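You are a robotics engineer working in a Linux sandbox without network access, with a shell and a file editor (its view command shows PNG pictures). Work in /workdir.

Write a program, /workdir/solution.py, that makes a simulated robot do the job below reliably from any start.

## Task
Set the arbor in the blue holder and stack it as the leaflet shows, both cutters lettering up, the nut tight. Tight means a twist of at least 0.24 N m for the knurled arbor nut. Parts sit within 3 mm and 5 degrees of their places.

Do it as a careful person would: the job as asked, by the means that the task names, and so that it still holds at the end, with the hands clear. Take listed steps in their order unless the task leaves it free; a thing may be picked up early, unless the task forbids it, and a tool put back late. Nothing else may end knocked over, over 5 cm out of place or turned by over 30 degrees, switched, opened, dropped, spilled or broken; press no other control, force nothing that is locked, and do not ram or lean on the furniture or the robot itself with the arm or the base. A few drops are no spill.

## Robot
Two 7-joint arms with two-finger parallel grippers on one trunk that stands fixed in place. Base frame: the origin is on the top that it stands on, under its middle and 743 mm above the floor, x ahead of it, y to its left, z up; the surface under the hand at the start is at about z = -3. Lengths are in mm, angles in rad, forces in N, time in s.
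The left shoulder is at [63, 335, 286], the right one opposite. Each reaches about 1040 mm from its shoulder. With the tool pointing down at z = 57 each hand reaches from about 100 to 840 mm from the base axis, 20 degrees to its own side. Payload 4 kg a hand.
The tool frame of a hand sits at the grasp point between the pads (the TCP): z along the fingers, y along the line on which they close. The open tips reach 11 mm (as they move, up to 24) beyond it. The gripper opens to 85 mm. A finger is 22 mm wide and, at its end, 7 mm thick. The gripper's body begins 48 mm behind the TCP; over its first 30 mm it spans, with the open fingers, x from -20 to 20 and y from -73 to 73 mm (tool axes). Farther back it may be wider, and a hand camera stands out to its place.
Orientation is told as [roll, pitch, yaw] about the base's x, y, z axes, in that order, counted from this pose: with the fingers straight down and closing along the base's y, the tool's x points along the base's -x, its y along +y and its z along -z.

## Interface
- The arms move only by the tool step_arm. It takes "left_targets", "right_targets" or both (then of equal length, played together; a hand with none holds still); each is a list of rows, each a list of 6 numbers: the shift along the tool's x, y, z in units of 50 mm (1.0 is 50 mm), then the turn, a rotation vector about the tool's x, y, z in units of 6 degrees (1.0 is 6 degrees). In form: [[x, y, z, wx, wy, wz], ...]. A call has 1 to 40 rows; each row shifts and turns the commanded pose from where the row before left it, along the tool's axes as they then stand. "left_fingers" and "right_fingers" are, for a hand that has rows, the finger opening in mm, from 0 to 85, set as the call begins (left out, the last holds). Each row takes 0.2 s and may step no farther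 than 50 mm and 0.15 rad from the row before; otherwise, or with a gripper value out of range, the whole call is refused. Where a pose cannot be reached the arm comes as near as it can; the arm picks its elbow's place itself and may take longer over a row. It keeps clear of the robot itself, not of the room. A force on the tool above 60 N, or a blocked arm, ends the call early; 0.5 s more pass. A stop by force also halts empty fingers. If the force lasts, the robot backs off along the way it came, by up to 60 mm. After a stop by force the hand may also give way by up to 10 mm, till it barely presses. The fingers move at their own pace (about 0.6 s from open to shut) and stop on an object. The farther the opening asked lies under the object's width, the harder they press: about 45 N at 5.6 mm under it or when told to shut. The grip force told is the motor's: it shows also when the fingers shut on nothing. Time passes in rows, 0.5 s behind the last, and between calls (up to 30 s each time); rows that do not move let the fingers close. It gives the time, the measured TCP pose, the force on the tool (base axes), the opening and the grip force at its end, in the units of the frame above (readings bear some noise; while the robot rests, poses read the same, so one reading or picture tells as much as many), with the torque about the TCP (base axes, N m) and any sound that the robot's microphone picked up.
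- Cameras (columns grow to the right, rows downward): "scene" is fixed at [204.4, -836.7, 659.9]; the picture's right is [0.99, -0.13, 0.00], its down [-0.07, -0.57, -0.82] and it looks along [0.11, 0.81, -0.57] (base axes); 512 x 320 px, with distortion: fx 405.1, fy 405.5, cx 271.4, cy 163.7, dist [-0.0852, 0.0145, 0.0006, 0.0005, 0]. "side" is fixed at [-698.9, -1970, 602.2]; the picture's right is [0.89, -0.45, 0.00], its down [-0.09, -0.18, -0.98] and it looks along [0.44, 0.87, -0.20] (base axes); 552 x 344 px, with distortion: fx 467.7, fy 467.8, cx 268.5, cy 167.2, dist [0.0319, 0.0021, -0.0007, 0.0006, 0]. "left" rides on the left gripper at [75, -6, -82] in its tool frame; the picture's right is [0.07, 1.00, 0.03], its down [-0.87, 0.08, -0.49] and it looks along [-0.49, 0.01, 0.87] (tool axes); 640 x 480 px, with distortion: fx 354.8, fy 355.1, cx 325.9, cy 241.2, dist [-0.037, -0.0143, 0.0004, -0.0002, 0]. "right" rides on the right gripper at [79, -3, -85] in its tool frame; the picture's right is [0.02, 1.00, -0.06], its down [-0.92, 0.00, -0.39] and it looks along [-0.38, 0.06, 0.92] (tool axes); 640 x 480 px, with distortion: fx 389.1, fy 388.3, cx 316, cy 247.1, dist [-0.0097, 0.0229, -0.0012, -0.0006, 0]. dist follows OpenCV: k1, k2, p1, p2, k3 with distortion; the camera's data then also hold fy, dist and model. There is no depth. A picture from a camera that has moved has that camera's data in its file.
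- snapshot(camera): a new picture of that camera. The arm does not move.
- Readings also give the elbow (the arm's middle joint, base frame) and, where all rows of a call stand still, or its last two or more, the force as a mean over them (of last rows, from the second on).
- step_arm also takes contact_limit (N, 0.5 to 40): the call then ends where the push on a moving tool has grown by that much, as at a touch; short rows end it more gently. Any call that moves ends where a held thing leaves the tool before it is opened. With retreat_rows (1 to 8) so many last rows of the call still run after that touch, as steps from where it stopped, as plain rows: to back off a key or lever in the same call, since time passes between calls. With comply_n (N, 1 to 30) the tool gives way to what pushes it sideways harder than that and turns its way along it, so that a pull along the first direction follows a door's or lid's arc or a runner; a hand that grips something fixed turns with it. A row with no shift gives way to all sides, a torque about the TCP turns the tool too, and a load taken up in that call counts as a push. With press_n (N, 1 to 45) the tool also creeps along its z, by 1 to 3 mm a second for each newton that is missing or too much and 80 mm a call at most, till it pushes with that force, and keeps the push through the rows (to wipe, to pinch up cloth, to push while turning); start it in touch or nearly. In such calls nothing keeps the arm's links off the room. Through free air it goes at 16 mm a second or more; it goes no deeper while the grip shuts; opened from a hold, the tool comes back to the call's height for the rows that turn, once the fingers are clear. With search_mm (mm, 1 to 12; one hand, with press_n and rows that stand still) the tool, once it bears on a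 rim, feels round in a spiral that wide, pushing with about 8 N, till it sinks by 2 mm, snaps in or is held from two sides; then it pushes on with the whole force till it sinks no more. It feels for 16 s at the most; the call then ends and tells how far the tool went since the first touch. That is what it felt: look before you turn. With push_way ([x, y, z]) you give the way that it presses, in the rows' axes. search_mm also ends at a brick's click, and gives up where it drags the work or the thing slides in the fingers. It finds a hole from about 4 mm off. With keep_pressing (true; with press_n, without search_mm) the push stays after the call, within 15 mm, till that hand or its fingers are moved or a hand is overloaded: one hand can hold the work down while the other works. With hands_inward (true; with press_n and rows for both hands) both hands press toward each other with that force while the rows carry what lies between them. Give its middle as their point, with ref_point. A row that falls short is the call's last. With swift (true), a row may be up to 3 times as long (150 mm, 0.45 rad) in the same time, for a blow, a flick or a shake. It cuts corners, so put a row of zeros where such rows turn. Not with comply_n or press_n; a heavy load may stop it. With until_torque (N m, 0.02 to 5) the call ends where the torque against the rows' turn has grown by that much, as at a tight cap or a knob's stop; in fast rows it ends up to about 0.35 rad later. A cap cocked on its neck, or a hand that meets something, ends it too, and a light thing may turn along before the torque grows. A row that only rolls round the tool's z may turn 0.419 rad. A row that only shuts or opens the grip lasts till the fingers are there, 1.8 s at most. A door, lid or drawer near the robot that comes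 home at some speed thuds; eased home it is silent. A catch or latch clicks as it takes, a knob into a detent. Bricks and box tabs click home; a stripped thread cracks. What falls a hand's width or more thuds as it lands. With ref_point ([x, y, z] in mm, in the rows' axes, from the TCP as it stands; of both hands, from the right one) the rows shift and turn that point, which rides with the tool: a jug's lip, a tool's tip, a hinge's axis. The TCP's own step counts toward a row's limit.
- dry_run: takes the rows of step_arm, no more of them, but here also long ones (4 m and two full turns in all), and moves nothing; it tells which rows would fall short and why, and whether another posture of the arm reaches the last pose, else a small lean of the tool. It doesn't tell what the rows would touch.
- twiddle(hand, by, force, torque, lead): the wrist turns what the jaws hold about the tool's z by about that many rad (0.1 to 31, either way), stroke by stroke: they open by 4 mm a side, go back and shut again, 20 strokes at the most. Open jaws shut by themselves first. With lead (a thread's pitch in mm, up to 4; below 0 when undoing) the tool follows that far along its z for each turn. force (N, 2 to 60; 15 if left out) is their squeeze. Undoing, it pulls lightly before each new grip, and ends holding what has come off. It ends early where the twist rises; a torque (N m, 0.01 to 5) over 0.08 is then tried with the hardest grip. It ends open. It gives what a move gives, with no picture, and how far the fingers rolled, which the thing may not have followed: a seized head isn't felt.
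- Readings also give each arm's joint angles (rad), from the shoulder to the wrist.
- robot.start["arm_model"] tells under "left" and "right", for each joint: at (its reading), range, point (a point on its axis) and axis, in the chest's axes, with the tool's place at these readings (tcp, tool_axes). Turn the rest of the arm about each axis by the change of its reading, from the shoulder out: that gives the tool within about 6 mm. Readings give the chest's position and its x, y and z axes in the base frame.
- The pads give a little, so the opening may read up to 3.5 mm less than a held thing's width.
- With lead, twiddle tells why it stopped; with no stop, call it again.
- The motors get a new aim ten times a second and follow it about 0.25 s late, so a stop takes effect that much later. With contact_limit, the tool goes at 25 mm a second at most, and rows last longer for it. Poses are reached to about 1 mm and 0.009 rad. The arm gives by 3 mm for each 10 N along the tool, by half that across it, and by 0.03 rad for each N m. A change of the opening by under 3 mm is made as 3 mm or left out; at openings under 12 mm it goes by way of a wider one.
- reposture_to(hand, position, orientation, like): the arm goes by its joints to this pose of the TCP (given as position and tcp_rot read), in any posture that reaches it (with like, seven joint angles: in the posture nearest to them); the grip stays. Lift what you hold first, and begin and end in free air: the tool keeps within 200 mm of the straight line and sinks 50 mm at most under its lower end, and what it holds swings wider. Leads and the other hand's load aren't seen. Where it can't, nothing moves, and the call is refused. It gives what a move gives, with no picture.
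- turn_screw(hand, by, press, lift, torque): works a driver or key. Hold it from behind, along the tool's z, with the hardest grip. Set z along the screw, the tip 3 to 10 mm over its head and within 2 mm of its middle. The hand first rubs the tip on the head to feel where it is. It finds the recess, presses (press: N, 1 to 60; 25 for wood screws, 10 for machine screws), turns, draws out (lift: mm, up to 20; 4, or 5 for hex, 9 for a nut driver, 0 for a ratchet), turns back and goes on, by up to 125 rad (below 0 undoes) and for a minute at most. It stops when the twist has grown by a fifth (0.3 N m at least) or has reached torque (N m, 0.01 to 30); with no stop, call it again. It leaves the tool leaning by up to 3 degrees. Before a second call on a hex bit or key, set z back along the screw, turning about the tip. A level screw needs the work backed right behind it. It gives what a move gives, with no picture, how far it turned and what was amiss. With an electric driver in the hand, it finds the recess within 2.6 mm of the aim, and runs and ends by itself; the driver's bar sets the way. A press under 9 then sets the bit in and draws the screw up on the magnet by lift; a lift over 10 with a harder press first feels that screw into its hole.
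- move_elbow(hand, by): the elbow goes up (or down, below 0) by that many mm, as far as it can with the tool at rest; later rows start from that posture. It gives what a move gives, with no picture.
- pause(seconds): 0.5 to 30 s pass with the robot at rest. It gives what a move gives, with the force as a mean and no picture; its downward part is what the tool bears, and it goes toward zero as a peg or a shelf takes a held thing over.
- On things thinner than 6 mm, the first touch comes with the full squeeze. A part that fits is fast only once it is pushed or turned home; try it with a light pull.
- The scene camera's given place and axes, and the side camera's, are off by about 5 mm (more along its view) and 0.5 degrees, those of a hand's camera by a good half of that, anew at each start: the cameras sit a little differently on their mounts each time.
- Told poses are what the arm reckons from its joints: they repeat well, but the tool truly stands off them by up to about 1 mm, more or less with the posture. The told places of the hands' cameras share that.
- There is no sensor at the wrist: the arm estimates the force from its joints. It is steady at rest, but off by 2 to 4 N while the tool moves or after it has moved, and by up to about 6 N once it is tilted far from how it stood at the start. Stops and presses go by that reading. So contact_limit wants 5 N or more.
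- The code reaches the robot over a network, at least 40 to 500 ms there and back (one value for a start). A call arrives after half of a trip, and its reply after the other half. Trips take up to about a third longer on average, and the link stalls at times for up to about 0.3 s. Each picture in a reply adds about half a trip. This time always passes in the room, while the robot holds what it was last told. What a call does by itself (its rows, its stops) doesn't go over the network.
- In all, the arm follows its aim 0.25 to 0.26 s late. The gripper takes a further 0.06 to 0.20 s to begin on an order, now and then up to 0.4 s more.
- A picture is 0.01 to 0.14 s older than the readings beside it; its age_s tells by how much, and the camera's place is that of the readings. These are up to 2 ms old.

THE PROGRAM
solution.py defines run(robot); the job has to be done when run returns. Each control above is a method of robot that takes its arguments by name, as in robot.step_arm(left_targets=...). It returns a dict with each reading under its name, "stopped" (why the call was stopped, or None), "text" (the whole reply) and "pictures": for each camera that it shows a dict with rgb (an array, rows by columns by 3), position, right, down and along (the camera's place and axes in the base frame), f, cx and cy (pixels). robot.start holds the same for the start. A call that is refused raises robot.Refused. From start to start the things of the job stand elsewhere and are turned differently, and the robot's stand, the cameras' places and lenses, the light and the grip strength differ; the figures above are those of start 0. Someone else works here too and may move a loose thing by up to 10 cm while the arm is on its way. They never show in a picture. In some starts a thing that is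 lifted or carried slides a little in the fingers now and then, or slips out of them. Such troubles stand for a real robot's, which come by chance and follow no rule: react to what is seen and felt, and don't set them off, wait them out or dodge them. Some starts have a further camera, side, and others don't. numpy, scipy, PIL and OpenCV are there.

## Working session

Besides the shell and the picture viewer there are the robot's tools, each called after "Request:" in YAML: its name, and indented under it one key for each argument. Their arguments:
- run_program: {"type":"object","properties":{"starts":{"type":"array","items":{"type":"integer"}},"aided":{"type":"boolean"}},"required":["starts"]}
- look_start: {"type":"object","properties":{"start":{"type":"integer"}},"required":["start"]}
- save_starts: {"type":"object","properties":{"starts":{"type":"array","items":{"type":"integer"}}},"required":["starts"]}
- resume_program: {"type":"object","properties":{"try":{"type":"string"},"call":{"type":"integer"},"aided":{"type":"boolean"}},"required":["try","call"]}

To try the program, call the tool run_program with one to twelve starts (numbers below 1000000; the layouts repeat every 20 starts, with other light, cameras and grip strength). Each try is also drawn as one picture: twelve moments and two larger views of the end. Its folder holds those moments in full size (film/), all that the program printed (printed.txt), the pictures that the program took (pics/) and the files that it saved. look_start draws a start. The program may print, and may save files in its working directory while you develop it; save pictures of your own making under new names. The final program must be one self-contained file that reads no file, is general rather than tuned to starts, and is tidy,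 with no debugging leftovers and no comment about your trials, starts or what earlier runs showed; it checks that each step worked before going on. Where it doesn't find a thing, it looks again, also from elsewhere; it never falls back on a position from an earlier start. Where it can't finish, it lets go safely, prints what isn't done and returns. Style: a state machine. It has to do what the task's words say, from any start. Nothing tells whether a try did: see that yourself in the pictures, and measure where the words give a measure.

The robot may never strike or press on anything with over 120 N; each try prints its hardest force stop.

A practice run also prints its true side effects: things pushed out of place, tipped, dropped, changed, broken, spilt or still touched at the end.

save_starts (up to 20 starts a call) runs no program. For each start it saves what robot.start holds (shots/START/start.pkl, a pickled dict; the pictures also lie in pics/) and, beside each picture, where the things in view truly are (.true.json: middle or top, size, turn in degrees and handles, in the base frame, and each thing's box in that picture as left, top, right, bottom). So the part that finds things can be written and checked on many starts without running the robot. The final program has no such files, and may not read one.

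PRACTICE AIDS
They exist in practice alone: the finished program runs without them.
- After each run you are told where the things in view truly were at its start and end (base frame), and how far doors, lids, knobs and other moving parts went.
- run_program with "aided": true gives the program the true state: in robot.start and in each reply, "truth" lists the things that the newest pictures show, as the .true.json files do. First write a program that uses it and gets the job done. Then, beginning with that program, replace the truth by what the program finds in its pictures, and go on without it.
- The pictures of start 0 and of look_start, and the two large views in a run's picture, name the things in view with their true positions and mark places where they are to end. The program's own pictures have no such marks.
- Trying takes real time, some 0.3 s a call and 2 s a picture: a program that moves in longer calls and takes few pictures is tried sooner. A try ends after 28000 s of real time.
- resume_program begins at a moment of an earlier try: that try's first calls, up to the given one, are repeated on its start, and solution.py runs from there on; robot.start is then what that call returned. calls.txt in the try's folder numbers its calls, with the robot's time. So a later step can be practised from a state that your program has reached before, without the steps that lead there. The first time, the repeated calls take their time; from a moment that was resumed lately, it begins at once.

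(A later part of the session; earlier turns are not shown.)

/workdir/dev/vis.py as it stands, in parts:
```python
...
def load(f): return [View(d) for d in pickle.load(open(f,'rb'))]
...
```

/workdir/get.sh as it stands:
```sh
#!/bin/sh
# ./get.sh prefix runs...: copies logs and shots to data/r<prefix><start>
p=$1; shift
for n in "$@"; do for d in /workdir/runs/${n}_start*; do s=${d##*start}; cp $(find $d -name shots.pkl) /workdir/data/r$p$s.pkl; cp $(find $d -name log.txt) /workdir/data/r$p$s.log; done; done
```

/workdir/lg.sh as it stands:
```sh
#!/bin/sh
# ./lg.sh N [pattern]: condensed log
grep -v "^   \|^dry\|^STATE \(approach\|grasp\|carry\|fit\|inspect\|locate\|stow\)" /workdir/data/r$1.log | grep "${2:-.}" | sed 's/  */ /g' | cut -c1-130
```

Request:
run_program:
  starts: [41,42]

```text
start 41: the program ran to its end; ended at 822 s after 267 calls; force stops 0; side effects: none; picture: runs/029_start41/film.png
truly, at the start (base frame, mm): stub arbor middle [382.0, 52.0, 102.0], turned 88.0 degrees; short collar middle [206.0, 367.0, 3.0], turned 107.0 degrees; large slab cutter middle [232.0, -283.0, 10.0], turned 48.0 degrees; long collar middle [204.0, 21.0, 7.0], turned 159.0 degrees; small slab cutter middle [4.0, -106.0, 7.0], turned 129.0 degrees; running bush middle [304.0, -41.0, 4.0], turned 45.0 degrees; knurled arbor nut middle [217.0, 152.0, 6.0], turned -172.0 degrees; leaflet middle [555.0, 64.0, 132.0], turned -89.0 degrees; arbor block middle [360.0, 173.0, 24.0], turned -39.0 degrees; micrometer case middle [542.0, -418.0, 13.0], turned -64.0 degrees
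truly, at the end (base frame, mm): stub arbor middle [287.0, 41.0, 30.0], turned 81.0 degrees; large slab cutter middle [287.0, 41.0, 60.0], turned 83.0 degrees; long collar middle [287.0, 41.0, 82.0], turned 83.0 degrees; small slab cutter middle [287.0, 41.0, 101.0], turned 83.0 degrees; running bush middle [287.0, 41.0, 118.0], turned 52.0 degrees; knurled arbor nut middle [287.0, 41.0, 133.0], turned -106.0 degrees
grasp: the large cutter is not where it was
The arbor is stacked and its nut is tight.
real 758 pics 77

start 42: the program ran to its end; ended at 735 s after 258 calls; force stops 0; side effects: none; picture: runs/029_start42/film.png
truly, at the start (base frame, mm): stub arbor middle [223.0, 62.0, 96.0], turned -144.0 degrees; short collar middle [109.0, 58.0, -3.0], turned 144.0 degrees; large slab cutter middle [382.0, -51.0, 3.0], turned -12.0 degrees; long collar middle [218.0, 286.0, 0.0], turned -58.0 degrees; small slab cutter middle [401.0, 62.0, 1.0], turned 101.0 degrees; running bush middle [272.0, 176.0, -2.0], turned 94.0 degrees; knurled arbor nut middle [254.0, -83.0, -1.0], turned -18.0 degrees; arbor block middle [397.0, 281.0, 36.0], turned 124.0 degrees; leaflet middle [585.0, 146.0, 134.0], turned -92.0 degrees; micrometer case middle [636.0, -301.0, 6.0], turned -104.0 degrees
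truly, at the end (base frame, mm): stub arbor middle [324.0, 121.0, 24.0], turned -92.0 degrees; short collar middle [323.0, 121.0, 35.0], turned -94.0 degrees; large slab cutter middle [323.0, 121.0, 53.0], turned -91.0 degrees; long collar middle [323.0, 121.0, 75.0], turned -90.0 degrees; small slab cutter middle [323.0, 121.0, 94.0], turned -93.0 degrees; running bush middle [324.0, 121.0, 111.0], turned -71.0 degrees; knurled arbor nut middle [324.0, 121.0, 127.0], turned -127.0 degrees
grasp: the short collar is not where it was
The arbor is stacked and its nut is tight.
real 766 pics 77
```

Request:
run_program:
  starts: [43,44,45,46,50,53]

```text
start 43: the program ran to its end; ended at 634 s after 215 calls; force stops 0; side effects: none; picture: runs/030_start43/film.png
truly, at the start (base frame, mm): stub arbor middle [210.0, 243.0, 98.0], turned -169.0 degrees; short collar middle [327.0, -77.0, -1.0], turned -156.0 degrees; large slab cutter middle [266.0, -266.0, 6.0], turned -112.0 degrees; long collar middle [123.0, -172.0, 3.0], turned -152.0 degrees; small slab cutter middle [18.0, 148.0, 3.0], turned 136.0 degrees; running bush middle [364.0, -252.0, 0.0], turned 93.0 degrees; knurled arbor nut middle [192.0, -185.0, 2.0], turned 159.0 degrees; arbor block middle [306.0, 123.0, 20.0], turned -133.0 degrees; leaflet middle [513.0, -104.0, 128.0], turned -91.0 degrees; anti-seize paste tin middle [531.0, 384.0, 27.0], turned -49.0 degrees; micrometer case middle [540.0, -561.0, 9.0], turned 42.0 degrees
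truly, at the end (base frame, mm): stub arbor middle [227.0, -78.0, 26.0], turned 91.0 degrees; short collar middle [227.0, -79.0, 37.0], turned 92.0 degrees; large slab cutter middle [227.0, -79.0, 56.0], turned 90.0 degrees; long collar middle [227.0, -79.0, 78.0], turned 93.0 degrees; small slab cutter middle [227.0, -79.0, 97.0], turned 92.0 degrees; running bush middle [227.0, -79.0, 114.0], turned 57.0 degrees; knurled arbor nut middle [227.0, -78.0, 130.0], turned -121.0 degrees
The arbor is stacked and its nut is tight.
real 669 pics 55

start 44: the program ran to its end; ended at 663 s after 218 calls; force stops 0; side effects: none; picture: runs/030_start44/film.png
truly, at the start (base frame, mm): stub arbor middle [457.0, 27.0, 104.0], turned -172.0 degrees; short collar middle [332.0, -86.0, 5.0], turned 49.0 degrees; large slab cutter middle [433.0, -136.0, 12.0], turned -6.0 degrees; long collar middle [97.0, -32.0, 9.0], turned -142.0 degrees; small slab cutter middle [192.0, -106.0, 9.0], turned -32.0 degrees; running bush middle [155.0, 111.0, 6.0], turned 1.0 degrees; knurled arbor nut middle [183.0, -234.0, 8.0], turned 106.0 degrees; arbor block middle [426.0, 163.0, 44.0], turned 97.0 degrees; leaflet middle [582.0, -105.0, 134.0], turned -103.0 degrees; micrometer case middle [471.0, -505.0, 14.0], turned -91.0 degrees
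truly, at the end (base frame, mm): stub arbor middle [287.0, -36.0, 32.0], turned 76.0 degrees; short collar middle [287.0, -36.0, 43.0], turned 76.0 degrees; large slab cutter middle [287.0, -36.0, 62.0], turned 73.0 degrees; long collar middle [286.0, -36.0, 84.0], turned 78.0 degrees; small slab cutter middle [287.0, -36.0, 103.0], turned 75.0 degrees; running bush middle [287.0, -36.0, 120.0], turned 75.0 degrees; knurled arbor nut middle [287.0, -36.0, 136.0], turned 167.0 degrees
The arbor is stacked and its nut is tight.
real 676 pics 55

start 45: the program ran to its end; ended at 640 s after 194 calls; force stops 0; side effects: none; picture: runs/030_start45/film.png
truly, at the start (base frame, mm): stub arbor middle [284.0, 186.0, 104.0], turned 35.0 degrees; short collar middle [305.0, -97.0, 5.0], turned 39.0 degrees; large slab cutter middle [411.0, -39.0, 12.0], turned 36.0 degrees; long collar middle [195.0, -44.0, 9.0], turned 87.0 degrees; small slab cutter middle [475.0, 101.0, 9.0], turned 111.0 degrees; running bush middle [548.0, 130.0, 6.0], turned -41.0 degrees; knurled arbor nut middle [202.0, 69.0, 8.0], turned -27.0 degrees; arbor block middle [384.0, 350.0, 26.0], turned -61.0 degrees; leaflet middle [692.0, 179.0, 126.0], turned -96.0 degrees
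truly, at the end (base frame, mm): stub arbor middle [365.0, 109.0, 32.0], turned -95.0 degrees; short collar middle [365.0, 110.0, 43.0], turned -95.0 degrees; large slab cutter middle [365.0, 109.0, 62.0], turned -96.0 degrees; long collar middle [365.0, 110.0, 84.0], turned -96.0 degrees; small slab cutter middle [365.0, 109.0, 103.0], turned -95.0 degrees; running bush middle [365.0, 109.0, 120.0], turned -19.0 degrees; knurled arbor nut middle [365.0, 109.0, 136.0], turned -131.0 degrees
The arbor is stacked and its nut is tight.
real 658 pics 55

start 46: the program ran to its end; ended at 706 s after 207 calls; force stops 0; side effects: none; picture: runs/030_start46/film.png
truly, at the start (base frame, mm): stub arbor middle [356.0, -76.0, 97.0], turned -81.0 degrees; short collar middle [317.0, -29.0, -2.0], turned -46.0 degrees; large slab cutter middle [229.0, -92.0, 5.0], turned -53.0 degrees; long collar middle [306.0, 61.0, 2.0], turned 141.0 degrees; small slab cutter middle [143.0, 87.0, 2.0], turned -156.0 degrees; running bush middle [32.0, 114.0, -1.0], turned -121.0 degrees; knurled arbor nut middle [308.0, 205.0, 1.0], turned -51.0 degrees; arbor block middle [449.0, 149.0, 37.0], turned -165.0 degrees; leaflet middle [477.0, -159.0, 116.0], turned -133.0 degrees; anti-seize paste tin middle [803.0, 145.0, 21.0], turned 160.0 degrees
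truly, at the end (base frame, mm): stub arbor middle [241.0, 36.0, 25.0], turned -135.0 degrees; short collar middle [241.0, 36.0, 36.0], turned -131.0 degrees; large slab cutter middle [241.0, 36.0, 55.0], turned -135.0 degrees; long collar middle [241.0, 36.0, 77.0], turned -134.0 degrees; small slab cutter middle [241.0, 36.0, 96.0], turned -134.0 degrees; running bush middle [241.0, 36.0, 113.0], turned 109.0 degrees; knurled arbor nut middle [241.0, 36.0, 129.0], turned 160.0 degrees
The arbor is stacked and its nut is tight.
real 722 pics 55

start 50: the program ran to its end; ended at 748 s after 250 calls; force stops 0; side effects: none; picture: runs/030_start50/film.png
truly, at the start (base frame, mm): stub arbor middle [78.0, 124.0, 100.0], turned -65.0 degrees; short collar middle [341.0, 158.0, 1.0], turned -83.0 degrees; large slab cutter middle [426.0, -24.0, 7.0], turned -34.0 degrees; long collar middle [215.0, 25.0, 4.0], turned -133.0 degrees; small slab cutter middle [386.0, 79.0, 5.0], turned -54.0 degrees; running bush middle [123.0, -15.0, 2.0], turned 35.0 degrees; knurled arbor nut middle [250.0, 148.0, 3.0], turned 90.0 degrees; anti-seize paste tin middle [510.0, 561.0, 23.0], turned -51.0 degrees; arbor block middle [307.0, 253.0, 40.0], turned -138.0 degrees; leaflet middle [569.0, 157.0, 121.0], turned -84.0 degrees
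truly, at the end (base frame, mm): stub arbor middle [277.0, 78.0, 28.0], turned -81.0 degrees; short collar middle [277.0, 78.0, 38.0], turned -80.0 degrees; large slab cutter middle [277.0, 78.0, 57.0], turned -83.0 degrees; long collar middle [277.0, 78.0, 79.0], turned -76.0 degrees; small slab cutter middle [277.0, 78.0, 98.0], turned -80.0 degrees; running bush middle [277.0, 78.0, 115.0], turned 7.0 degrees; knurled arbor nut middle [277.0, 78.0, 131.0], turned -9.0 degrees
grasp: the large cutter is not where it was
The arbor is stacked and its nut is tight.
real 726 pics 77

start 53: the program ran to its end; ended at 643 s after 219 calls; force stops 0; side effects: none; picture: runs/030_start53/film.png
truly, at the start (base frame, mm): stub arbor middle [199.0, 513.0, 100.0], turned -163.0 degrees; short collar middle [346.0, 19.0, 1.0], turned -97.0 degrees; large slab cutter middle [304.0, 114.0, 7.0], turned -80.0 degrees; long collar middle [177.0, 135.0, 4.0], turned 46.0 degrees; small slab cutter middle [403.0, 91.0, 5.0], turned -112.0 degrees; running bush middle [167.0, 218.0, 2.0], turned -111.0 degrees; knurled arbor nut middle [301.0, 9.0, 3.0], turned 82.0 degrees; anti-seize paste tin middle [451.0, 675.0, 25.0], turned -53.0 degrees; leaflet middle [538.0, 275.0, 137.0], turned -81.0 degrees; arbor block middle [236.0, 422.0, 22.0], turned -54.0 degrees
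truly, at the end (base frame, mm): stub arbor middle [273.0, 196.0, 28.0], turned 103.0 degrees; short collar middle [273.0, 196.0, 38.0], turned 101.0 degrees; large slab cutter middle [273.0, 196.0, 57.0], turned 102.0 degrees; long collar middle [273.0, 196.0, 79.0], turned 103.0 degrees; small slab cutter middle [273.0, 196.0, 98.0], turned 102.0 degrees; running bush middle [273.0, 196.0, 115.0], turned -6.0 degrees; knurled arbor nut middle [273.0, 196.0, 131.0], turned 135.0 degrees
The arbor is stacked and its nut is tight.
real 645 pics 56
```

Request:
run_program:
  starts: [54,57,58,59,80,72]

```text
start 54: the program ran to its end; ended at 627 s after 204 calls; force stops 0; side effects: none; picture: runs/031_start54/film.png
truly, at the start (base frame, mm): stub arbor middle [443.0, 25.0, 98.0], turned -99.0 degrees; short collar middle [303.0, 69.0, -1.0], turned -41.0 degrees; large slab cutter middle [364.0, 80.0, 6.0], turned -124.0 degrees; long collar middle [511.0, 334.0, 3.0], turned -153.0 degrees; small slab cutter middle [239.0, -175.0, 3.0], turned 69.0 degrees; running bush middle [352.0, -124.0, 0.0], turned 138.0 degrees; knurled arbor nut middle [319.0, -16.0, 2.0], turned -8.0 degrees; arbor block middle [423.0, 341.0, 38.0], turned -102.0 degrees; leaflet middle [649.0, 161.0, 135.0], turned -99.0 degrees; micrometer case middle [588.0, -373.0, 8.0], turned -153.0 degrees
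truly, at the end (base frame, mm): stub arbor middle [353.0, 161.0, 26.0], turned -97.0 degrees; short collar middle [353.0, 161.0, 37.0], turned -96.0 degrees; large slab cutter middle [353.0, 161.0, 55.0], turned -98.0 degrees; long collar middle [353.0, 161.0, 77.0], turned -96.0 degrees; small slab cutter middle [353.0, 161.0, 97.0], turned -99.0 degrees; running bush middle [353.0, 161.0, 114.0], turned 44.0 degrees; knurled arbor nut middle [353.0, 161.0, 129.0], turned -118.0 degrees
The arbor is stacked and its nut is tight.
real 584 pics 55

start 57: the program ran to its end; ended at 828 s after 306 calls; force stops 0; side effects: none; picture: runs/031_start57/film.png
truly, at the start (base frame, mm): stub arbor middle [180.0, 244.0, 99.0], turned -80.0 degrees; short collar middle [170.0, 151.0, 0.0], turned 105.0 degrees; large slab cutter middle [109.0, 231.0, 7.0], turned 123.0 degrees; long collar middle [284.0, 246.0, 4.0], turned 21.0 degrees; small slab cutter middle [203.0, -206.0, 4.0], turned 12.0 degrees; running bush middle [248.0, 183.0, 1.0], turned 174.0 degrees; knurled arbor nut middle [285.0, 26.0, 3.0], turned -97.0 degrees; arbor block middle [416.0, 361.0, 21.0], turned -47.0 degrees; leaflet middle [590.0, 263.0, 126.0], turned -103.0 degrees; anti-seize paste tin middle [660.0, 547.0, 24.0], turned -72.0 degrees
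truly, at the end (base frame, mm): stub arbor middle [324.0, 141.0, 27.0], turned -89.0 degrees; large slab cutter middle [324.0, 142.0, 57.0], turned -90.0 degrees; long collar middle [324.0, 142.0, 79.0], turned -86.0 degrees; small slab cutter middle [324.0, 142.0, 98.0], turned -86.0 degrees; running bush middle [324.0, 142.0, 115.0], turned 101.0 degrees; knurled arbor nut middle [324.0, 141.0, 130.0], turned 160.0 degrees
carry: the right hand has lost what it held
The arbor is stacked and its nut is tight.
real 747 pics 78

start 58: the program ran to its end; ended at 623 s after 198 calls; force stops 0; side effects: none; picture: runs/031_start58/film.png
truly, at the start (base frame, mm): stub arbor middle [264.0, 90.0, 97.0], turned 110.0 degrees; short collar middle [135.0, 15.0, -2.0], turned 21.0 degrees; large slab cutter middle [261.0, -250.0, 5.0], turned 142.0 degrees; long collar middle [184.0, -58.0, 2.0], turned -173.0 degrees; small slab cutter middle [308.0, -113.0, 2.0], turned 43.0 degrees; running bush middle [67.0, 221.0, -1.0], turned -14.0 degrees; knurled arbor nut middle [140.0, -223.0, 1.0], turned -13.0 degrees; leaflet middle [517.0, -62.0, 123.0], turned -106.0 degrees; micrometer case middle [441.0, -465.0, 31.0], turned -161.0 degrees; arbor block middle [246.0, 210.0, 19.0], turned -103.0 degrees; anti-seize paste tin middle [615.0, 369.0, 23.0], turned -103.0 degrees
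truly, at the end (base frame, mm): stub arbor middle [229.0, 7.0, 25.0], turned 76.0 degrees; short collar middle [229.0, 7.0, 36.0], turned 78.0 degrees; large slab cutter middle [229.0, 7.0, 54.0], turned 74.0 degrees; long collar middle [229.0, 7.0, 76.0], turned 78.0 degrees; small slab cutter middle [229.0, 7.0, 96.0], turned 75.0 degrees; running bush middle [229.0, 7.0, 113.0], turned 112.0 degrees; knurled arbor nut middle [229.0, 7.0, 128.0], turned 165.0 degrees
The arbor is stacked and its nut is tight.
real 624 pics 55

start 59: the program ran to its end; ended at 642 s after 195 calls; force stops 0; side effects: none; picture: runs/031_start59/film.png
truly, at the start (base frame, mm): stub arbor middle [276.0, 265.0, 103.0], turned -111.0 degrees; short collar middle [298.0, -159.0, 4.0], turned 136.0 degrees; large slab cutter middle [407.0, -42.0, 11.0], turned 68.0 degrees; long collar middle [404.0, 345.0, 8.0], turned -62.0 degrees; small slab cutter middle [200.0, -53.0, 8.0], turned 94.0 degrees; running bush middle [371.0, -169.0, 5.0], turned -161.0 degrees; knurled arbor nut middle [257.0, 29.0, 7.0], turned -44.0 degrees; arbor block middle [395.0, 223.0, 43.0], turned -72.0 degrees; leaflet middle [645.0, 111.0, 142.0], turned -93.0 degrees; anti-seize paste tin middle [715.0, 409.0, 30.0], turned -157.0 degrees; micrometer case middle [584.0, -403.0, 14.0], turned -71.0 degrees
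truly, at the end (base frame, mm): stub arbor middle [321.0, 65.0, 31.0], turned 87.0 degrees; short collar middle [322.0, 65.0, 42.0], turned 88.0 degrees; large slab cutter middle [321.0, 65.0, 61.0], turned 87.0 degrees; long collar middle [322.0, 65.0, 83.0], turned 91.0 degrees; small slab cutter middle [321.0, 66.0, 102.0], turned 89.0 degrees; running bush middle [321.0, 65.0, 119.0], turned -70.0 degrees; knurled arbor nut middle [321.0, 65.0, 135.0], turned 28.0 degrees
The arbor is stacked and its nut is tight.
real 617 pics 55

start 80: the program ran to its end; ended at 633 s after 198 calls; force stops 0; side effects: none; picture: runs/031_start80/film.png
truly, at the start (base frame, mm): stub arbor middle [183.0, 106.0, 102.0], turned 37.0 degrees; short collar middle [171.0, -71.0, 3.0], turned -20.0 degrees; large slab cutter middle [163.0, 230.0, 9.0], turned 174.0 degrees; long collar middle [341.0, -241.0, 6.0], turned -7.0 degrees; small slab cutter middle [362.0, -318.0, 7.0], turned 179.0 degrees; running bush middle [332.0, -167.0, 4.0], turned 147.0 degrees; knurled arbor nut middle [259.0, -238.0, 5.0], turned 56.0 degrees; arbor block middle [362.0, 131.0, 42.0], turned -139.0 degrees; leaflet middle [602.0, -96.0, 133.0], turned -80.0 degrees; anti-seize paste tin middle [545.0, 331.0, 29.0], turned -121.0 degrees
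truly, at the end (base frame, mm): stub arbor middle [307.0, -99.0, 30.0], turned 100.0 degrees; short collar middle [307.0, -98.0, 41.0], turned 100.0 degrees; large slab cutter middle [307.0, -98.0, 59.0], turned 100.0 degrees; long collar middle [307.0, -99.0, 81.0], turned 101.0 degrees; small slab cutter middle [307.0, -99.0, 101.0], turned 100.0 degrees; running bush middle [307.0, -99.0, 118.0], turned -114.0 degrees; knurled arbor nut middle [307.0, -99.0, 133.0], turned 140.0 degrees
The arbor is stacked and its nut is tight.
real 632 pics 55

start 72: the program ran to its end; ended at 653 s after 217 calls; force stops 0; side effects: none; picture: runs/031_start72/film.png
truly, at the start (base frame, mm): stub arbor middle [361.0, 9.0, 101.0], turned -19.0 degrees; short collar middle [242.0, -128.0, 2.0], turned 124.0 degrees; large slab cutter middle [413.0, 75.0, 9.0], turned 87.0 degrees; long collar middle [263.0, 99.0, 6.0], turned 10.0 degrees; small slab cutter middle [173.0, -45.0, 6.0], turned -171.0 degrees; running bush middle [403.0, -74.0, 3.0], turned -77.0 degrees; knurled arbor nut middle [446.0, 153.0, 5.0], turned -88.0 degrees; leaflet middle [611.0, -17.0, 139.0], turned -103.0 degrees; arbor block middle [414.0, 307.0, 23.0], turned -140.0 degrees; micrometer case middle [510.0, -377.0, 10.0], turned -95.0 degrees; anti-seize paste tin middle [716.0, 399.0, 29.0], turned -78.0 degrees
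truly, at the end (base frame, mm): stub arbor middle [325.0, 92.0, 29.0], turned 79.0 degrees; short collar middle [325.0, 92.0, 40.0], turned 80.0 degrees; large slab cutter middle [325.0, 92.0, 59.0], turned 78.0 degrees; long collar middle [325.0, 92.0, 81.0], turned 78.0 degrees; small slab cutter middle [325.0, 92.0, 100.0], turned 78.0 degrees; running bush middle [325.0, 92.0, 117.0], turned 1.0 degrees; knurled arbor nut middle [325.0, 92.0, 133.0], turned -25.0 degrees
The arbor is stacked and its nut is tight.
real 638 pics 55
```

```bash
cd /workdir && ./get.sh d 029 030 031; for s in 41 42 43 44 45 46 50 53 54 57 58 59 80 72; do echo "== $s: fits $(grep -c '^FIT' data/rd$s.log) minFOUND $(grep '^FOUND' data/rd$s.log | head -8| awk '{print $NF}' | sort -n | head -1) minNEAR $(grep '^NEAR' data/rd$s.log | awk '{print $NF}' | sort -n | head -2 | tr '\n' ' ') minSET $(grep '^SET' data/rd$s.log | awk '{print $NF}' | sort -n | head -1) maxcost $(grep '^GRIP' data/rd$s.log | awk '{print $3}' | sort -n | tail -1) via $(grep -c 'via the bench' data/rd$s.log) slid $(grep -c SLID data/rd$s.log) search $(grep -c 'STATE search' data/rd$s.log)"; grep '^TWIST' data/rd$s.log | tail -1 | cut -c1-150; done; df -h /workdir | tail -1
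```

```text
== 41: fits 7 minFOUND 0.4 minNEAR 0.03 0.45  minSET 0.26 maxcost 14 via 0 slid 0 search 0
TWIST the twist at the wrist rose to the torque asked for -0.0 -0.4
== 42: fits 7 minFOUND 0.4 minNEAR 0.08 0.43  minSET 0.24 maxcost 20 via 0 slid 1 search 0
TWIST the twist at the wrist rose to the torque asked for -0.7 -0.3
== 43: fits 9 minFOUND 0.42 minNEAR 0.42 0.46  minSET 0.24 maxcost 7 via 0 slid 0 search 0
TWIST the twist at the wrist rose to the torque asked for -0.0 -0.3
== 44: fits 7 minFOUND 0.39 minNEAR 0.44 0.44  minSET 0.25 maxcost 50 via 0 slid 0 search 0
TWIST the twist at the wrist rose to the torque asked for -1.5 -0.2
== 45: fits 7 minFOUND 0.4 minNEAR 0.42 0.45  minSET 0.27 maxcost 7 via 0 slid 1 search 0
TWIST the twist at the wrist rose to the torque asked for 0.5 -0.1
== 46: fits 7 minFOUND 0.41 minNEAR 0.39 0.41  minSET 0.29 maxcost 15 via 0 slid 0 search 0
TWIST the twist at the wrist rose to the torque asked for -1.1 -0.7
== 50: fits 7 minFOUND 0.43 minNEAR 0.03 0.43  minSET 0.25 maxcost 41 via 0 slid 0 search 0
TWIST the twist at the wrist rose to the torque asked for -0.8 -0.6
== 53: fits 9 minFOUND 0.39 minNEAR 0.37 0.41  minSET 0.29 maxcost 7 via 0 slid 0 search 0
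TWIST the twist at the wrist rose to the torque asked for -0.4 0.2
== 54: fits 8 minFOUND 0.42 minNEAR 0.42 0.45  minSET 0.32 maxcost 26 via 0 slid 0 search 0
TWIST the twist at the wrist rose to the torque asked for -0.4 -0.0
== 57: fits 25 minFOUND 0.46 minNEAR 0.41 0.47  minSET 0.28 maxcost 14 via 0 slid 0 search 0
TWIST the twist at the wrist rose to the torque asked for 0.2 -0.2
== 58: fits 7 minFOUND 0.44 minNEAR 0.39 0.44  minSET 0.31 maxcost 36 via 0 slid 0 search 0
TWIST the twist at the wrist rose to the torque asked for -0.7 -0.4
== 59: fits 7 minFOUND 0.41 minNEAR 0.36 0.41  minSET 0.32 maxcost 24 via 0 slid 0 search 0
TWIST the twist at the wrist rose to the torque asked for 0.8 -0.0
== 80: fits 7 minFOUND 0.44 minNEAR 0.42 0.46  minSET 0.27 maxcost 11 via 0 slid 0 search 0
TWIST the twist at the wrist rose to the torque asked for -1.4 -0.3
== 72: fits 8 minFOUND 0.38 minNEAR 0.36 0.43  minSET 0.34 maxcost 19 via 0 slid 0 search 0
TWIST the twist at the wrist rose to the torque asked for 0.8 -0.2
/dev/vda        252G  7.0G   75G   9% /
```

View /workdir/runs/031_start57/film.png

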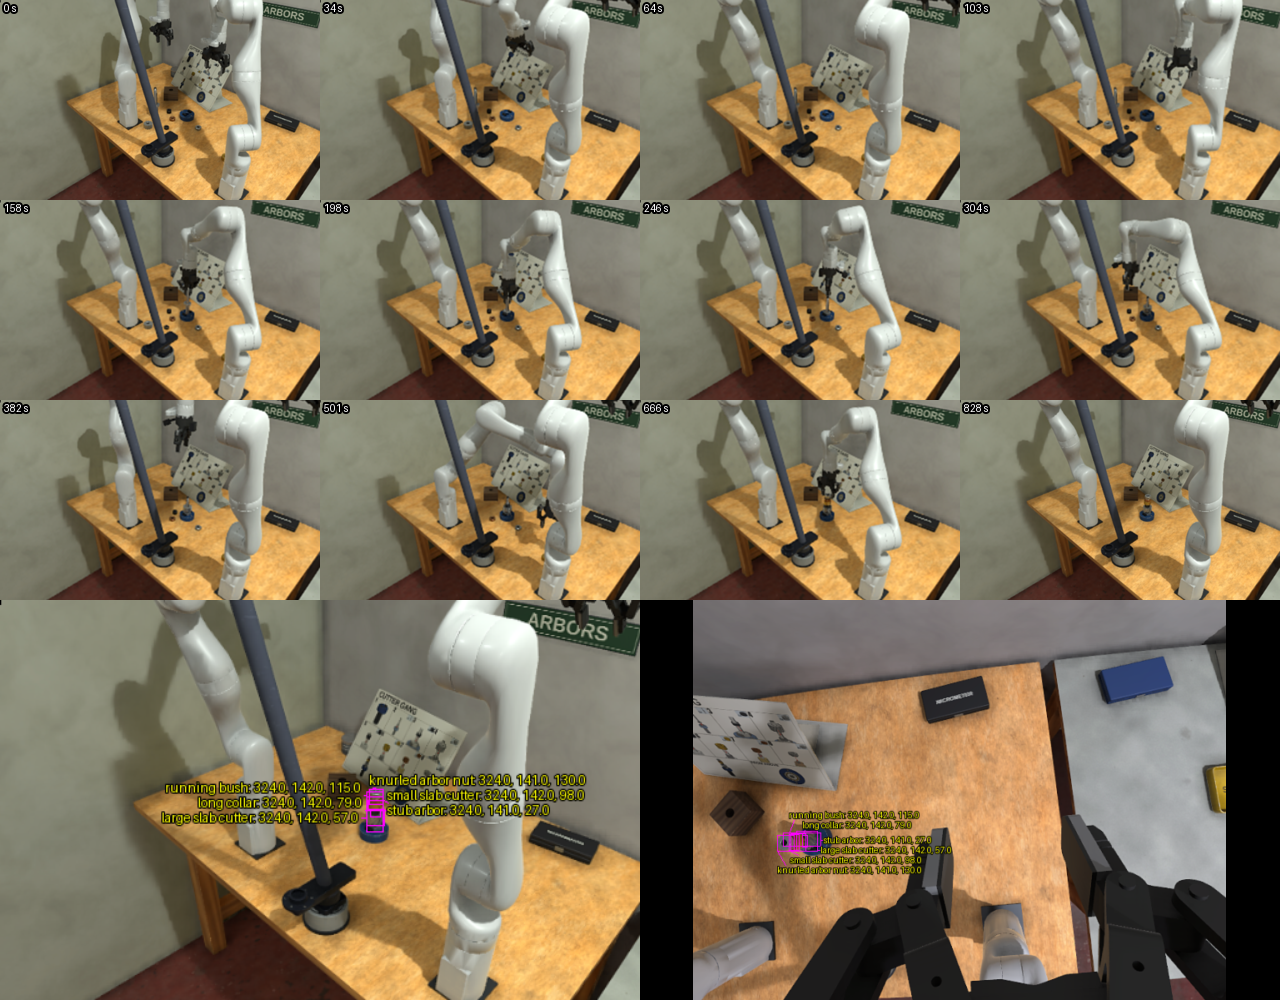

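```bash
cd /workdir && ./lg.sh d57 | head -90; for s in 43 53 54 72; do echo == $s; ./lg.sh d$s "FIT\|choose"; done
```

```text
STATE survey arbor
CAL -7.098102296605244 {'left': array([-1.39, -1.52, -2.31, -0. , 0. , -0. ]), 'right': array([ 1.04, -1.4 , -4.37, -0. , -0.01, 0
FOUND arbor [180.56 245.09 -7.1 ] True -80 0.47
FOUND short collar [171.47 152.77 -7.1 ] True 104 0.52
FOUND large cutter [109.5 232.16 -7.1 ] True 123 0.47
FOUND long collar [285.34 247.64 -7.1 ] True 18 0.5
FOUND small cutter [ 204.42 -205.24 -7.1 ] True 12 0.46
FOUND running bush [248.81 184.4 -7.1 ] True 1 0.46
FOUND nut [285.89 26.93 -7.1 ] True -2 0.59
FOUND holder [324.74 142.85 -7.1 ] True 90 0.51
STATE choose arbor
GRIP right 4 [180.56 245.09 176.67 1.32 0. ] 42.0 straight
NEAR [181.01 243.14 -7.1 ] 0.62
SPUN -80 True 0.5
NEAR [180.64 242.56 -7.1 ] 0.53
SPUN -81 True 0.44
BASE [0.03 0.27 1.3 ] [0.27 1.07 0.62] 0.67
LOAD [ 0.22 -0.29 0.61] [ 0.02 0.21 -0.54] 0.65 0.64 
FIT 10 0 [-0.27 -0.06 60. ] 0
FIT 20 0 [-0.03 0.4 63.9 ] 0
FIT 15 0 [ 0.33 0.51 65.5 ] 4
FIT 15 0 [ 0.49 0.61 67.5 ] -4
FIT 15 0 [ 0.35 -0.68 50.21] 8
FIT 20 0 [ 0.56 0.3 45. ] 8
FIT 20 0 [-0.13 -1.06 9.6 ] 8
FIT 20 0 [ 0.12 -0.7 9.5 ] 8
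FIT 15 0 [-0.01 -2.05 9.51] 12
FIT 15 0 [ 0.16 -0.64 9.1 ] 5
FIT 15 0 [-0.24 -0.8 9.7 ] 16
FIT 15 0 [-0.91 -1.54 7. ] 0
FIT 30 0 [-0.7 0.66 8.4 ] 8
FIT 15 0 [-0.43 -0.24 9.2 ] 21
FIT 15 0 [-0.88 0.15 -1.2 ] -5
SET [-0.31 -1.72 0. ] 1.0 0.65
STATE choose short collar
GRIP right 3 [171.47 152.77 19. 2.45 0. ] 54.0 straight
NEAR [171.61 151.69 -7.1 ] 0.62
SPUN 102 True 0.45
NEAR [171.7 151.21 -7.1 ] 0.5
SPUN 105 True 0.42
BASE [-1.96 0.91 1.92] [-1.21 -2.23 -0.6 ] 0.54
LOAD [ 1.09 -0.92 0.63] [ 0.93 -0.89 6.9 ] 0.5 0.59 
FIT 10 30.0 [-1.64 0.58 31.7 ] 0
SET [-0.85 -0.33 0. ] -0.4 0.28
STATE choose large cutter
GRIP right 14 [113.9 230.47 24. 5.92 -0.3 ] 76.0 straight
NEAR [108.77 230.72 -7.1 ] 0.63
SPUN 123 True 0.46
NEAR [107.14 231.43 -7.1 ] 0.53
SPUN 123 True 0.33
BASE [ 0.18 0.34 -0.64] [-0.23 0.04 -0.5 ] 0.54
LOAD [-0.17 0.33 0.14] [-0.11 -0.05 0.39] 0.55 0.55 
FIT 10 16.5 [ 0.23 -2.36 15.29] 0
SET [ 0.89 -1.68 0. ] -2.0 0.38
STATE choose long collar
GRIP right 1 [285.34 247.64 19. 1.99 0. ] 54.0 straight
NEAR [285.6 246.01 -7.1 ] 0.66
SPUN 19 True 0.47
NEAR [285.59 245.35 -7.1 ] 0.57
SPUN 17 True 0.46
BASE [-1.27 0.61 1.23] [-0.25 -1.29 0.27] 0.58
TROUBLE the right hand has lost what it held
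STATE recover long collar
STATE survey long collar
FOUND arbor [324.74 142.85 -79.1 ] True -90 0.47
FOUND short collar [324.74 142.85 30.9 ] True -90 0.52
FOUND large cutter [324.74 142.85 42.9 ] True -90 0.47
FOUND holder [324.74 142.85 -7.1 ] True 90 0.51
FOUND long collar [303.41 216.79 -7.1 ] True 3 0.48
FOUND small cutter [ 204.47 -205.2 -7.1 ] True 12 0.45
FOUND running bush [248.79 184.36 -7.1 ] True -3 0.47
FOUND nut [285.91 26.99 -7.1 ] True -2 0.58
STATE choose long collar
GRIP right 7 [303.41 216.79 19. 2.36 0. ] 54.0 straight
NEAR [303.65 215.42 -7.1 ] 0.6
SPUN 4 True 0.49
NEAR [303.84 214.49 -7.1 ] 0.47
SPUN 5 True 0.4
BASE [-0.38 0.93 0.45] [ 0.93 -2.01 0.25] 0.46
LOAD [-0.17 -0.43 1.22] [-0.78 -0.6 -3.82] 0.53 0.56 
FIT 10 0.0 [-0.23 -0.71 50.5 ] 0
FIT 20 0.0 [-1.43 -1.69 31.1 ] 0
FIT 20 0.0 [-1.19 -1.47 30.9 ] 0
FIT 15 0.0 [-1.24 -1.12 31.1 ] 4
FIT 15 0.0 [-1.28 -1.25 -0.3 ] -4
SET [-0.8 -1.55 0. ] -2.1 0.37
STATE choose small cutter
GRIP left 0 [ 204.47 -205.2 18.23 0.21 0. ] 66.0 straight
NEAR [ 204.33 -205.19 -7.1 ] 0.62
SPUN 12 True 0.52
== 43
STATE choose arbor
FIT 10 0 [-0.8 1.58 7.81] 0
FIT 20 0 [0.02 1.22 8.3 ] 0
FIT 15 0 [-0.33 0.16 0.5 ] 4
STATE choose short collar
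FIT 10 30.0 [-0.02 0.6 30. ] 0
STATE choose large cutter
FIT 10 15.0 [ 0.42 0.82 13.8 ] 0
STATE choose long collar
FIT 10 0.0 [ 0.69 0.63 -0.2 ] 0
STATE choose small cutter
FIT 10 0.0 [-0.06 0.5 0.1 ] 0
STATE choose running bush
FIT 10 0.0 [ 0.35 0.46 -0.11] 0
STATE choose nut
FIT 10 0.0 [0.14 0.83 8.8 ] 0
STATE choose 
== 53
STATE choose arbor
FIT 10 0 [-0.19 -0.61 7.1 ] 0
FIT 20 0 [-0.06 -1.07 0.4 ] 0
STATE choose short collar
FIT 10 30.0 [-2.2 0.46 31.7 ] 0
STATE choose large cutter
FIT 10 15.0 [ 0.78 0.2 87.8 ] 0
FIT 20 15.0 [-1.88 1.9 14. ] 0
STATE choose long collar
FIT 10 0.0 [-2.87 1.46 -0.1 ] 0
STATE choose small cutter
STATE choose small cutter
FIT 10 0.0 [-0.54 0.74 -0.2 ] 0
STATE choose running bush
FIT 10 0.0 [-0.69 -0.27 0.2 ] 0
STATE choose nut
FIT 10 0.0 [0.52 0.58 9.51] 0
STATE choose 
== 54
STATE choose arbor
FIT 10 0 [-1.61 -0.61 6.31] 0
FIT 20 0 [ 0.2 1.65 -0.4 ] 0
STATE choose short collar
FIT 10 30.0 [-0.74 1.13 30.1 ] 0
STATE choose large cutter
FIT 10 15.0 [-0.31 0.58 16.3 ] 0
STATE choose long collar
FIT 10 0.0 [-0.03 0.45 -0. ] 0
STATE choose small cutter
FIT 10 0.0 [ 0.64 -0.13 0.3 ] 0
STATE choose running bush
FIT 10 0.0 [ 0.33 -0.79 -0.19] 0
STATE choose nut
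FIT 10 0.0 [-0.2 -0.02 9. ] 0
STATE choose 
== 72
STATE choose arbor
FIT 10 0 [ 0.08 -1.15 7.2 ] 0
FIT 20 0 [ 1.02 -0.83 -0.1 ] 0
STATE choose short collar
FIT 10 30.0 [ 0.1 -0.26 32.2 ] 0
STATE choose large cutter
FIT 10 15.0 [ 0.47 -0.43 16.1 ] 0
STATE choose long collar
FIT 10 0.0 [ 0.29 -0.57 -0.11] 0
STATE choose small cutter
FIT 10 0.0 [ 0.5 -0.4 -0.01] 0
STATE choose running bush
FIT 10 0.0 [ 0.38 -1.04 0.1 ] 0
STATE choose nut
FIT 10 0.0 [ 0.41 -0.87 8.9 ] 0
STATE choose 
```

```bash
cd /workdir && awk '/STATE fit arbor/,/STATE inspect arbor/' data/rd57.log | grep -v TXT | sed 's/ q \[[^]]*\]//; s/  */ /g' | cut -c1-190; for s in 41 42 43 44 45 46 50 53 54 57 58 59 80 72; do echo -n "$s: "; grep "^SET\|^GRIP" data/rd$s.log | sed 's/GRIP \(.\).*/\1/; s/SET \[ *\([^ ]*\) *\([^ ]*\).*/\1,\2/' | tr '\n' ' '; echo; done
```

```text
STATE fit arbor
 t157.7 r [325.5 142.8 164.7] [1.163, 0.009] lean -0.004 g 16.0 F [-0.5 0.8 -6. ] T [-0.07 0.02 0.21] stopped in row 28 (right hand): the force on the tool changed by as much as was asked; t
FIT 10 0 [-0.27 -0.06 60. ] 0
 t159.0 r [325.6 143.9 167.7] [1.161, 0.009] lean -0.002 g 16.0 F [-0.2 -1.9 -8. ] T [-0.06 0.11 0.09] 
 t160.8 r [324.7 144.1 168.6] [1.161, 0.007] lean 0.003 g 16.0 F [-0.3 -1.2 -5.4] T [0. 0.1 0.08] stopped in row 6 (right hand): the force on the tool changed by as much as was asked; the co
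FIT 20 0 [-0.03 0.4 63.9 ] 0
 t162.1 r [325.4 144.4 170.1] [1.231, 0.003] lean 0.002 g 16.0 F [-0.2 -0.1 -7.8] T [-0.13 0.28 -0.01] 
 t163.8 r [325.3 144.5 170.2] [1.231, 0.005] lean 0.002 g 16.0 F [-0.5 0.7 -7. ] T [-0.05 0.12 0.05] stopped in row 5 (right hand): the force on the tool changed by as much as was asked; the
FIT 15 0 [ 0.33 0.51 65.5 ] 4
 t165.2 r [326.6 144.1 172.5] [1.097, 0.007] lean -0.005 g 16.0 F [ 0.1 -0.1 -6.5] T [0.14 0.18 0.06] 
 t166.9 r [326.1 144.3 172.2] [1.094, 0.005] lean -0.001 g 16.0 F [-0.4 -0.2 -6.6] T [ 0.05 0.18 -0.01] stopped in row 5 (right hand): the force on the tool changed by as much as was asked; 
FIT 15 0 [ 0.49 0.61 67.5 ] -4
 t168.4 r [325.7 144.2 175.4] [1.306, 0.005] lean -0.002 g 16.0 F [-0.6 1. -7. ] T [-0.01 0.08 0. ] 
 t171.5 r [325.2 143.9 154.9] [1.306, 0.002] lean 0.003 g 16.0 F [-0.8 -0.3 -6.1] T [0.06 0.12 0.07] stopped in row 12 (right hand): the force on the tool changed by as much as was asked; th
FIT 15 0 [ 0.35 -0.68 50.21] 8
 t172.8 r [325.9 143.7 157.7] [1.308, 0.002] lean -0.002 g 16.0 F [-2.5 0.4 -5.3] T [-0.2 0.36 0.01] 
 t175.1 r [325.8 144.2 149.7] [1.307, 0.005] lean 0.000 g 16.0 F [-2. -0.8 -6.8] T [ 0.09 0.22 -0.02] stopped in row 8 (right hand): the force on the tool changed by as much as was asked; th
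FIT 20 0 [ 0.56 0.3 45. ] 8
 t176.4 r [325.8 143.5 153.2] [1.307, 0.005] lean 0.000 g 16.0 F [-1.7 -0.1 -7.9] T [-0.1 0.33 0.03] 
 t181.2 r [325.2 143.2 114.3] [1.307, 0.003] lean 0.000 g 16.0 F [-2.6 0.6 -3.1] T [-0.36 0.32 -0.04] stopped in row 21 (right hand): the force on the tool changed by as much as was asked; t
FIT 20 0 [-0.13 -1.06 9.6 ] 8
 t182.5 r [325.3 142.7 115. ] [1.307, 0.005] lean -0.002 g 16.0 F [-3.1 1.1 -6.8] T [-0.03 0.25 -0.09] 
 t184.5 r [325. 143.3 114.2] [1.307, 0.005] lean 0.002 g 16.0 F [-3.3 -0.7 -4.2] T [-0.05 0.25 -0.06] stopped in row 7 (right hand): the force on the tool changed by as much as was asked; th
FIT 20 0 [ 0.12 -0.7 9.5 ] 8
 t185.7 r [325.3 142.2 114.3] [1.374, 0.002] lean -0.004 g 16.0 F [-4.9 -0.5 -9.8] T [ 0.07 -0.03 -0.05] 
 t187.5 r [324.9 142.5 114.2] [1.374, 0.002] lean 0.002 g 16.0 F [-3.3 -1.4 -5.3] T [-0.04 0.21 0.03] stopped in row 5 (right hand): the force on the tool changed by as much as was asked; th
FIT 15 0 [-0.01 -2.05 9.51] 12
 t188.9 r [325.3 142.3 116.2] [1.243, 0.005] lean 0.000 g 16.0 F [-3.4 -0.5 -6.5] T [-0.03 0.53 0. ] 
 t190.7 r [325. 143. 113.8] [1.243, 0.007] lean 0.002 g 16.0 F [-3.4 -0.7 -4.9] T [0.11 0.32 0.02] stopped in row 6 (right hand): the force on the tool changed by as much as was asked; the c
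FIT 15 0 [ 0.16 -0.64 9.1 ] 5
 t192.2 r [324.9 142.5 114.7] [1.444, 0.009] lean -0.002 g 16.0 F [-5.3 -0.7 -8.3] T [ 0.19 0.24 -0.11] 
 t193.8 r [324.8 142.8 114.4] [1.442, 0.007] lean 0.000 g 16.0 F [-1.4 -0.5 -5.7] T [ 0.1 0.13 -0.02] stopped in row 5 (right hand): the force on the tool changed by as much as was asked; th
FIT 15 0 [-0.24 -0.8 9.7 ] 16
 t195.4 r [324.8 142.7 117.2] [1.172, 0.005] lean 0.002 g 16.0 F [-0.2 0.1 -7.8] T [0.11 0.03 0. ] 
 t197.5 r [324.2 142.6 111.7] [1.172, 0.004] lean 0.002 g 16.0 F [-0.3 -0.1 -6.4] T [-0.07 0.03 -0.02] stopped in row 7 (right hand): the force on the tool changed by as much as was asked; t
FIT 15 0 [-0.91 -1.54 7. ] 0
 t199.0 r [324.8 142.9 114.9] [1.303, 0.009] lean -0.004 g 16.0 F [ 0.4 0.4 -6.3] T [0.03 0.15 0.07] 
 t201.4 r [324.6 143.4 113.1] [1.301, 0.011] lean -0.002 g 16.0 F [-0.2 0.2 -6.2] T [-0.07 0.06 -0.05] stopped in row 9 (right hand): the force on the tool changed by as much as was asked; t
FIT 30 0 [-0.7 0.66 8.4 ] 8
 t202.8 r [324.2 143.7 115.2] [1.531, 0.005] lean 0.002 g 16.0 F [-0.4 -2. -7.5] T [-0.12 0.12 -0.07] 
 t204.6 r [324. 143.4 113.9] [1.531, 0.007] lean 0.003 g 16.0 F [-1.8 -1.8 -5.3] T [-0.27 0.09 0.07] stopped in row 6 (right hand): the force on the tool changed by as much as was asked; the
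FIT 15 0 [-0.43 -0.24 9.2 ] 21
 t206.5 r [324.7 143.8 115.3] [1.081, 0.002] lean -0.003 g 16.0 F [-1.1 -2.9 -7.7] T [-0.08 0.12 -0.12] 
 t209.1 r [325. 143.9 103.5] [1.076, 0.004] lean -0.002 g 16.0 F [-2.5 -5.4 3.7] T [ 0.02 -0.04 -0.06] 
FIT 15 0 [-0.88 0.15 -1.2 ] -5
STATE inspect arbor
41: r 0.,0.38 r -0.04,0.25 l l 0.4,0.25 l 0.09,0.96 l -0.21,0.51 l -0.21,-0.24 r -0.15,0.1 
42: r 0.63,-0.75 r r 0.64,-1.02 r 0.41,-0.3 r -0.49,-0.49 l -0.04,0.06 r 0.34,-0.13 r 0.04,-0.87 
43: r -0.26,0.35 r 0.35,-0.24 l 1.16,0.71 l 0.37,0.74 r 0.49,0.11 l -0.17,0.19 l 0.4,1.31 
44: r 0.55,0.19 r -0.37,0.1 l 0.27,0.48 l 0.05,0.4 l 0.35,-0.02 r 0.5,0.44 l -0.77,-0.06 
45: r 0.42,-0.27 r 0.4,-0.61 r 0.75,-1. r -0.15,0.07 r 0.26,-0.48 r 0.59,-0.43 r 0.74,-0.56 
46: r 0.41,-0.27 r 1.04,0.39 l 0.15,0.93 l 0.6,-0.73 r -0.05,-0.46 r 0.66,-0.11 r 0.44,0.18 
50: r 0.37,0.33 r -0.52,0.42 r l 0.56,0.57 l -0.16,0.63 l 0.4,0.87 l 0.35,-0.18 r 0.7,1.05 
53: l -0.61,-0.32 r -1.41,1.36 r -1.35,1.46 r -0.9,1.08 r r -0.35,0.41 r -1.46,-0.33 r -1.04,0.1 
54: r -0.36,0.4 r -0.15,0.99 r -0.68,0.29 l 0.66,-0.56 l 0.03,-0.5 l 0.12,-0.73 l -1.03,-0.74 
57: r -0.31,-1.72 r -0.85,-0.33 r 0.89,-1.68 r r -0.8,-1.55 l -0.83,-0.05 r -0.7,-1.15 r -0.82,-1.43 
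58: r 0.33,-0.73 r 0.41,-0.98 l 0.3,0.09 l 0.42,-0.02 l -0.26,0.24 r 0.17,-1.08 l 0.12,-0.33 
59: l -0.35,-0.19 l -0.21,0.12 l -0.06,0.04 l 0.18,0.14 l -0.65,0.02 l -0.48,-0.69 l -0.66,-0.68 
80: r 0.64,-0.14 l 0.36,0.12 r -0.66,0.14 r 0.12,-0.66 r 0.14,0.88 r 0.21,0.03 l 0.29,0.15 
72: r 0.6,-0.87 l -0.12,0.14 l -0.32,-0.63 r 0.16,0.74 l -0.41,0.38 l -0.,-0.39 l -0.37,-0.43 
```

```bash
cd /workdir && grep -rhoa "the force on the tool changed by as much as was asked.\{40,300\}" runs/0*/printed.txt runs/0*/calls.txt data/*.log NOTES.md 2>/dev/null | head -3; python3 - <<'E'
import pickle
L=pickle.load(open('/workdir/data/LT.pkl','rb'));print(L[17] if isinstance(L,dict) else L[17])
E
```

```text
the force on the tool changed by as much as was asked; the commanded pose now lies on the row's line, as far along as the tool got
the force on the tool changed by as much as was asked; the commanded pose now lies on the row's line, as far along as the tool got 
the force on the tool changed by as much as was asked; the commanded pose now lies on the row's line, as far along as the tool got
{'stub arbor': {'name': 'stub arbor', 'centre': [180.0, 244.0, 99.0], 'size': [42.0, 32.0, 210.0], 'yaw': -80.0, 'tilt': 0, 'foot_top_z': [-6.0, 204.0]}, 'short collar': {'name': 'short collar', 'centre': [170.0, 151.0, 0.0], 'size': [28.0, 28.0, 12.0], 'yaw': 105.0, 'tilt': 0, 'foot_top_z': [-6.0, 6.0]}, 'large slab cutter': {'name': 'large slab cutter', 'centre': [109.0, 231.0, 7.0], 'size': [50.0, 49.0, 25.0], 'yaw': 123.0, 'tilt': 0, 'foot_top_z': [-6.0, 19.0]}, 'long collar': {'name': 'long collar', 'centre': [284.0, 246.0, 4.0], 'size': [28.0, 28.0, 19.0], 'yaw': 21.0, 'tilt': 0, 'foot_top_z': [-6.0, 13.0]}, 'small slab cutter': {'name': 'small slab cutter', 'centre': [203.0, -206.0, 4.0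], 'size': [40.0, 40.0, 20.0], 'yaw': 12.0, 'tilt': 0, 'foot_top_z': [-6.0, 14.0]}, 'running bush': {'name': 'running bush', 'centre': [248.0, 183.0, 1.0], 'size': [34.0, 34.0, 14.0], 'yaw': 174.0, 'tilt': 0, 'foot_top_z': [-6.0, 8.0]}, 'knurled arbor nut': {'name': 'knurled arbor nut', 'centre': [285.0, 26.0, 3.0], 'size': [34.0, 34.0, 17.0], 'yaw': -97.0, 'tilt': 0, 'foot_top_z': [-6.0, 11.0]}, 'arbor block': {'name': 'arbor block', 'centre': [416.0, 361.0, 21.0], 'size': [90.0, 90.0, 54.0], 'yaw': -47.0, 'tilt': 0, 'foot_top_z': [-6.0, 48.0], 'box': [86, -18, 266, 168]}, 'anti-seize paste tin': {'name': 'anti-seize paste tin', 'centre': [660.0, 547.0, 24.0], 'size': [83.0, 83.0, 59.0], 'yaw': -72.0, 'tilt': 0, 'foot_top_z': [-6.0, 53.0], 'box': [356, 276, 441, 371]}, 'leaflet': {'name': 'leaflet', 'centre': [590.0, 263.0, 126.0], 'size': [417.0, 191.0, 264.0], 'yaw': -103.0, 'tilt': 0, 'foot_top_z': [-6.0, 258.0], 'box': [-36, 143, 341, 508]}, 'micrometer case': {'name': 'micrometer case', 'centre': [660.0, -270.0, 10.0], 'size': [172.0, 87.0, 31.0], 'yaw': -83.0, 'tilt': 0, 'foot_top_z': [-6.0, 25.0]}}
```

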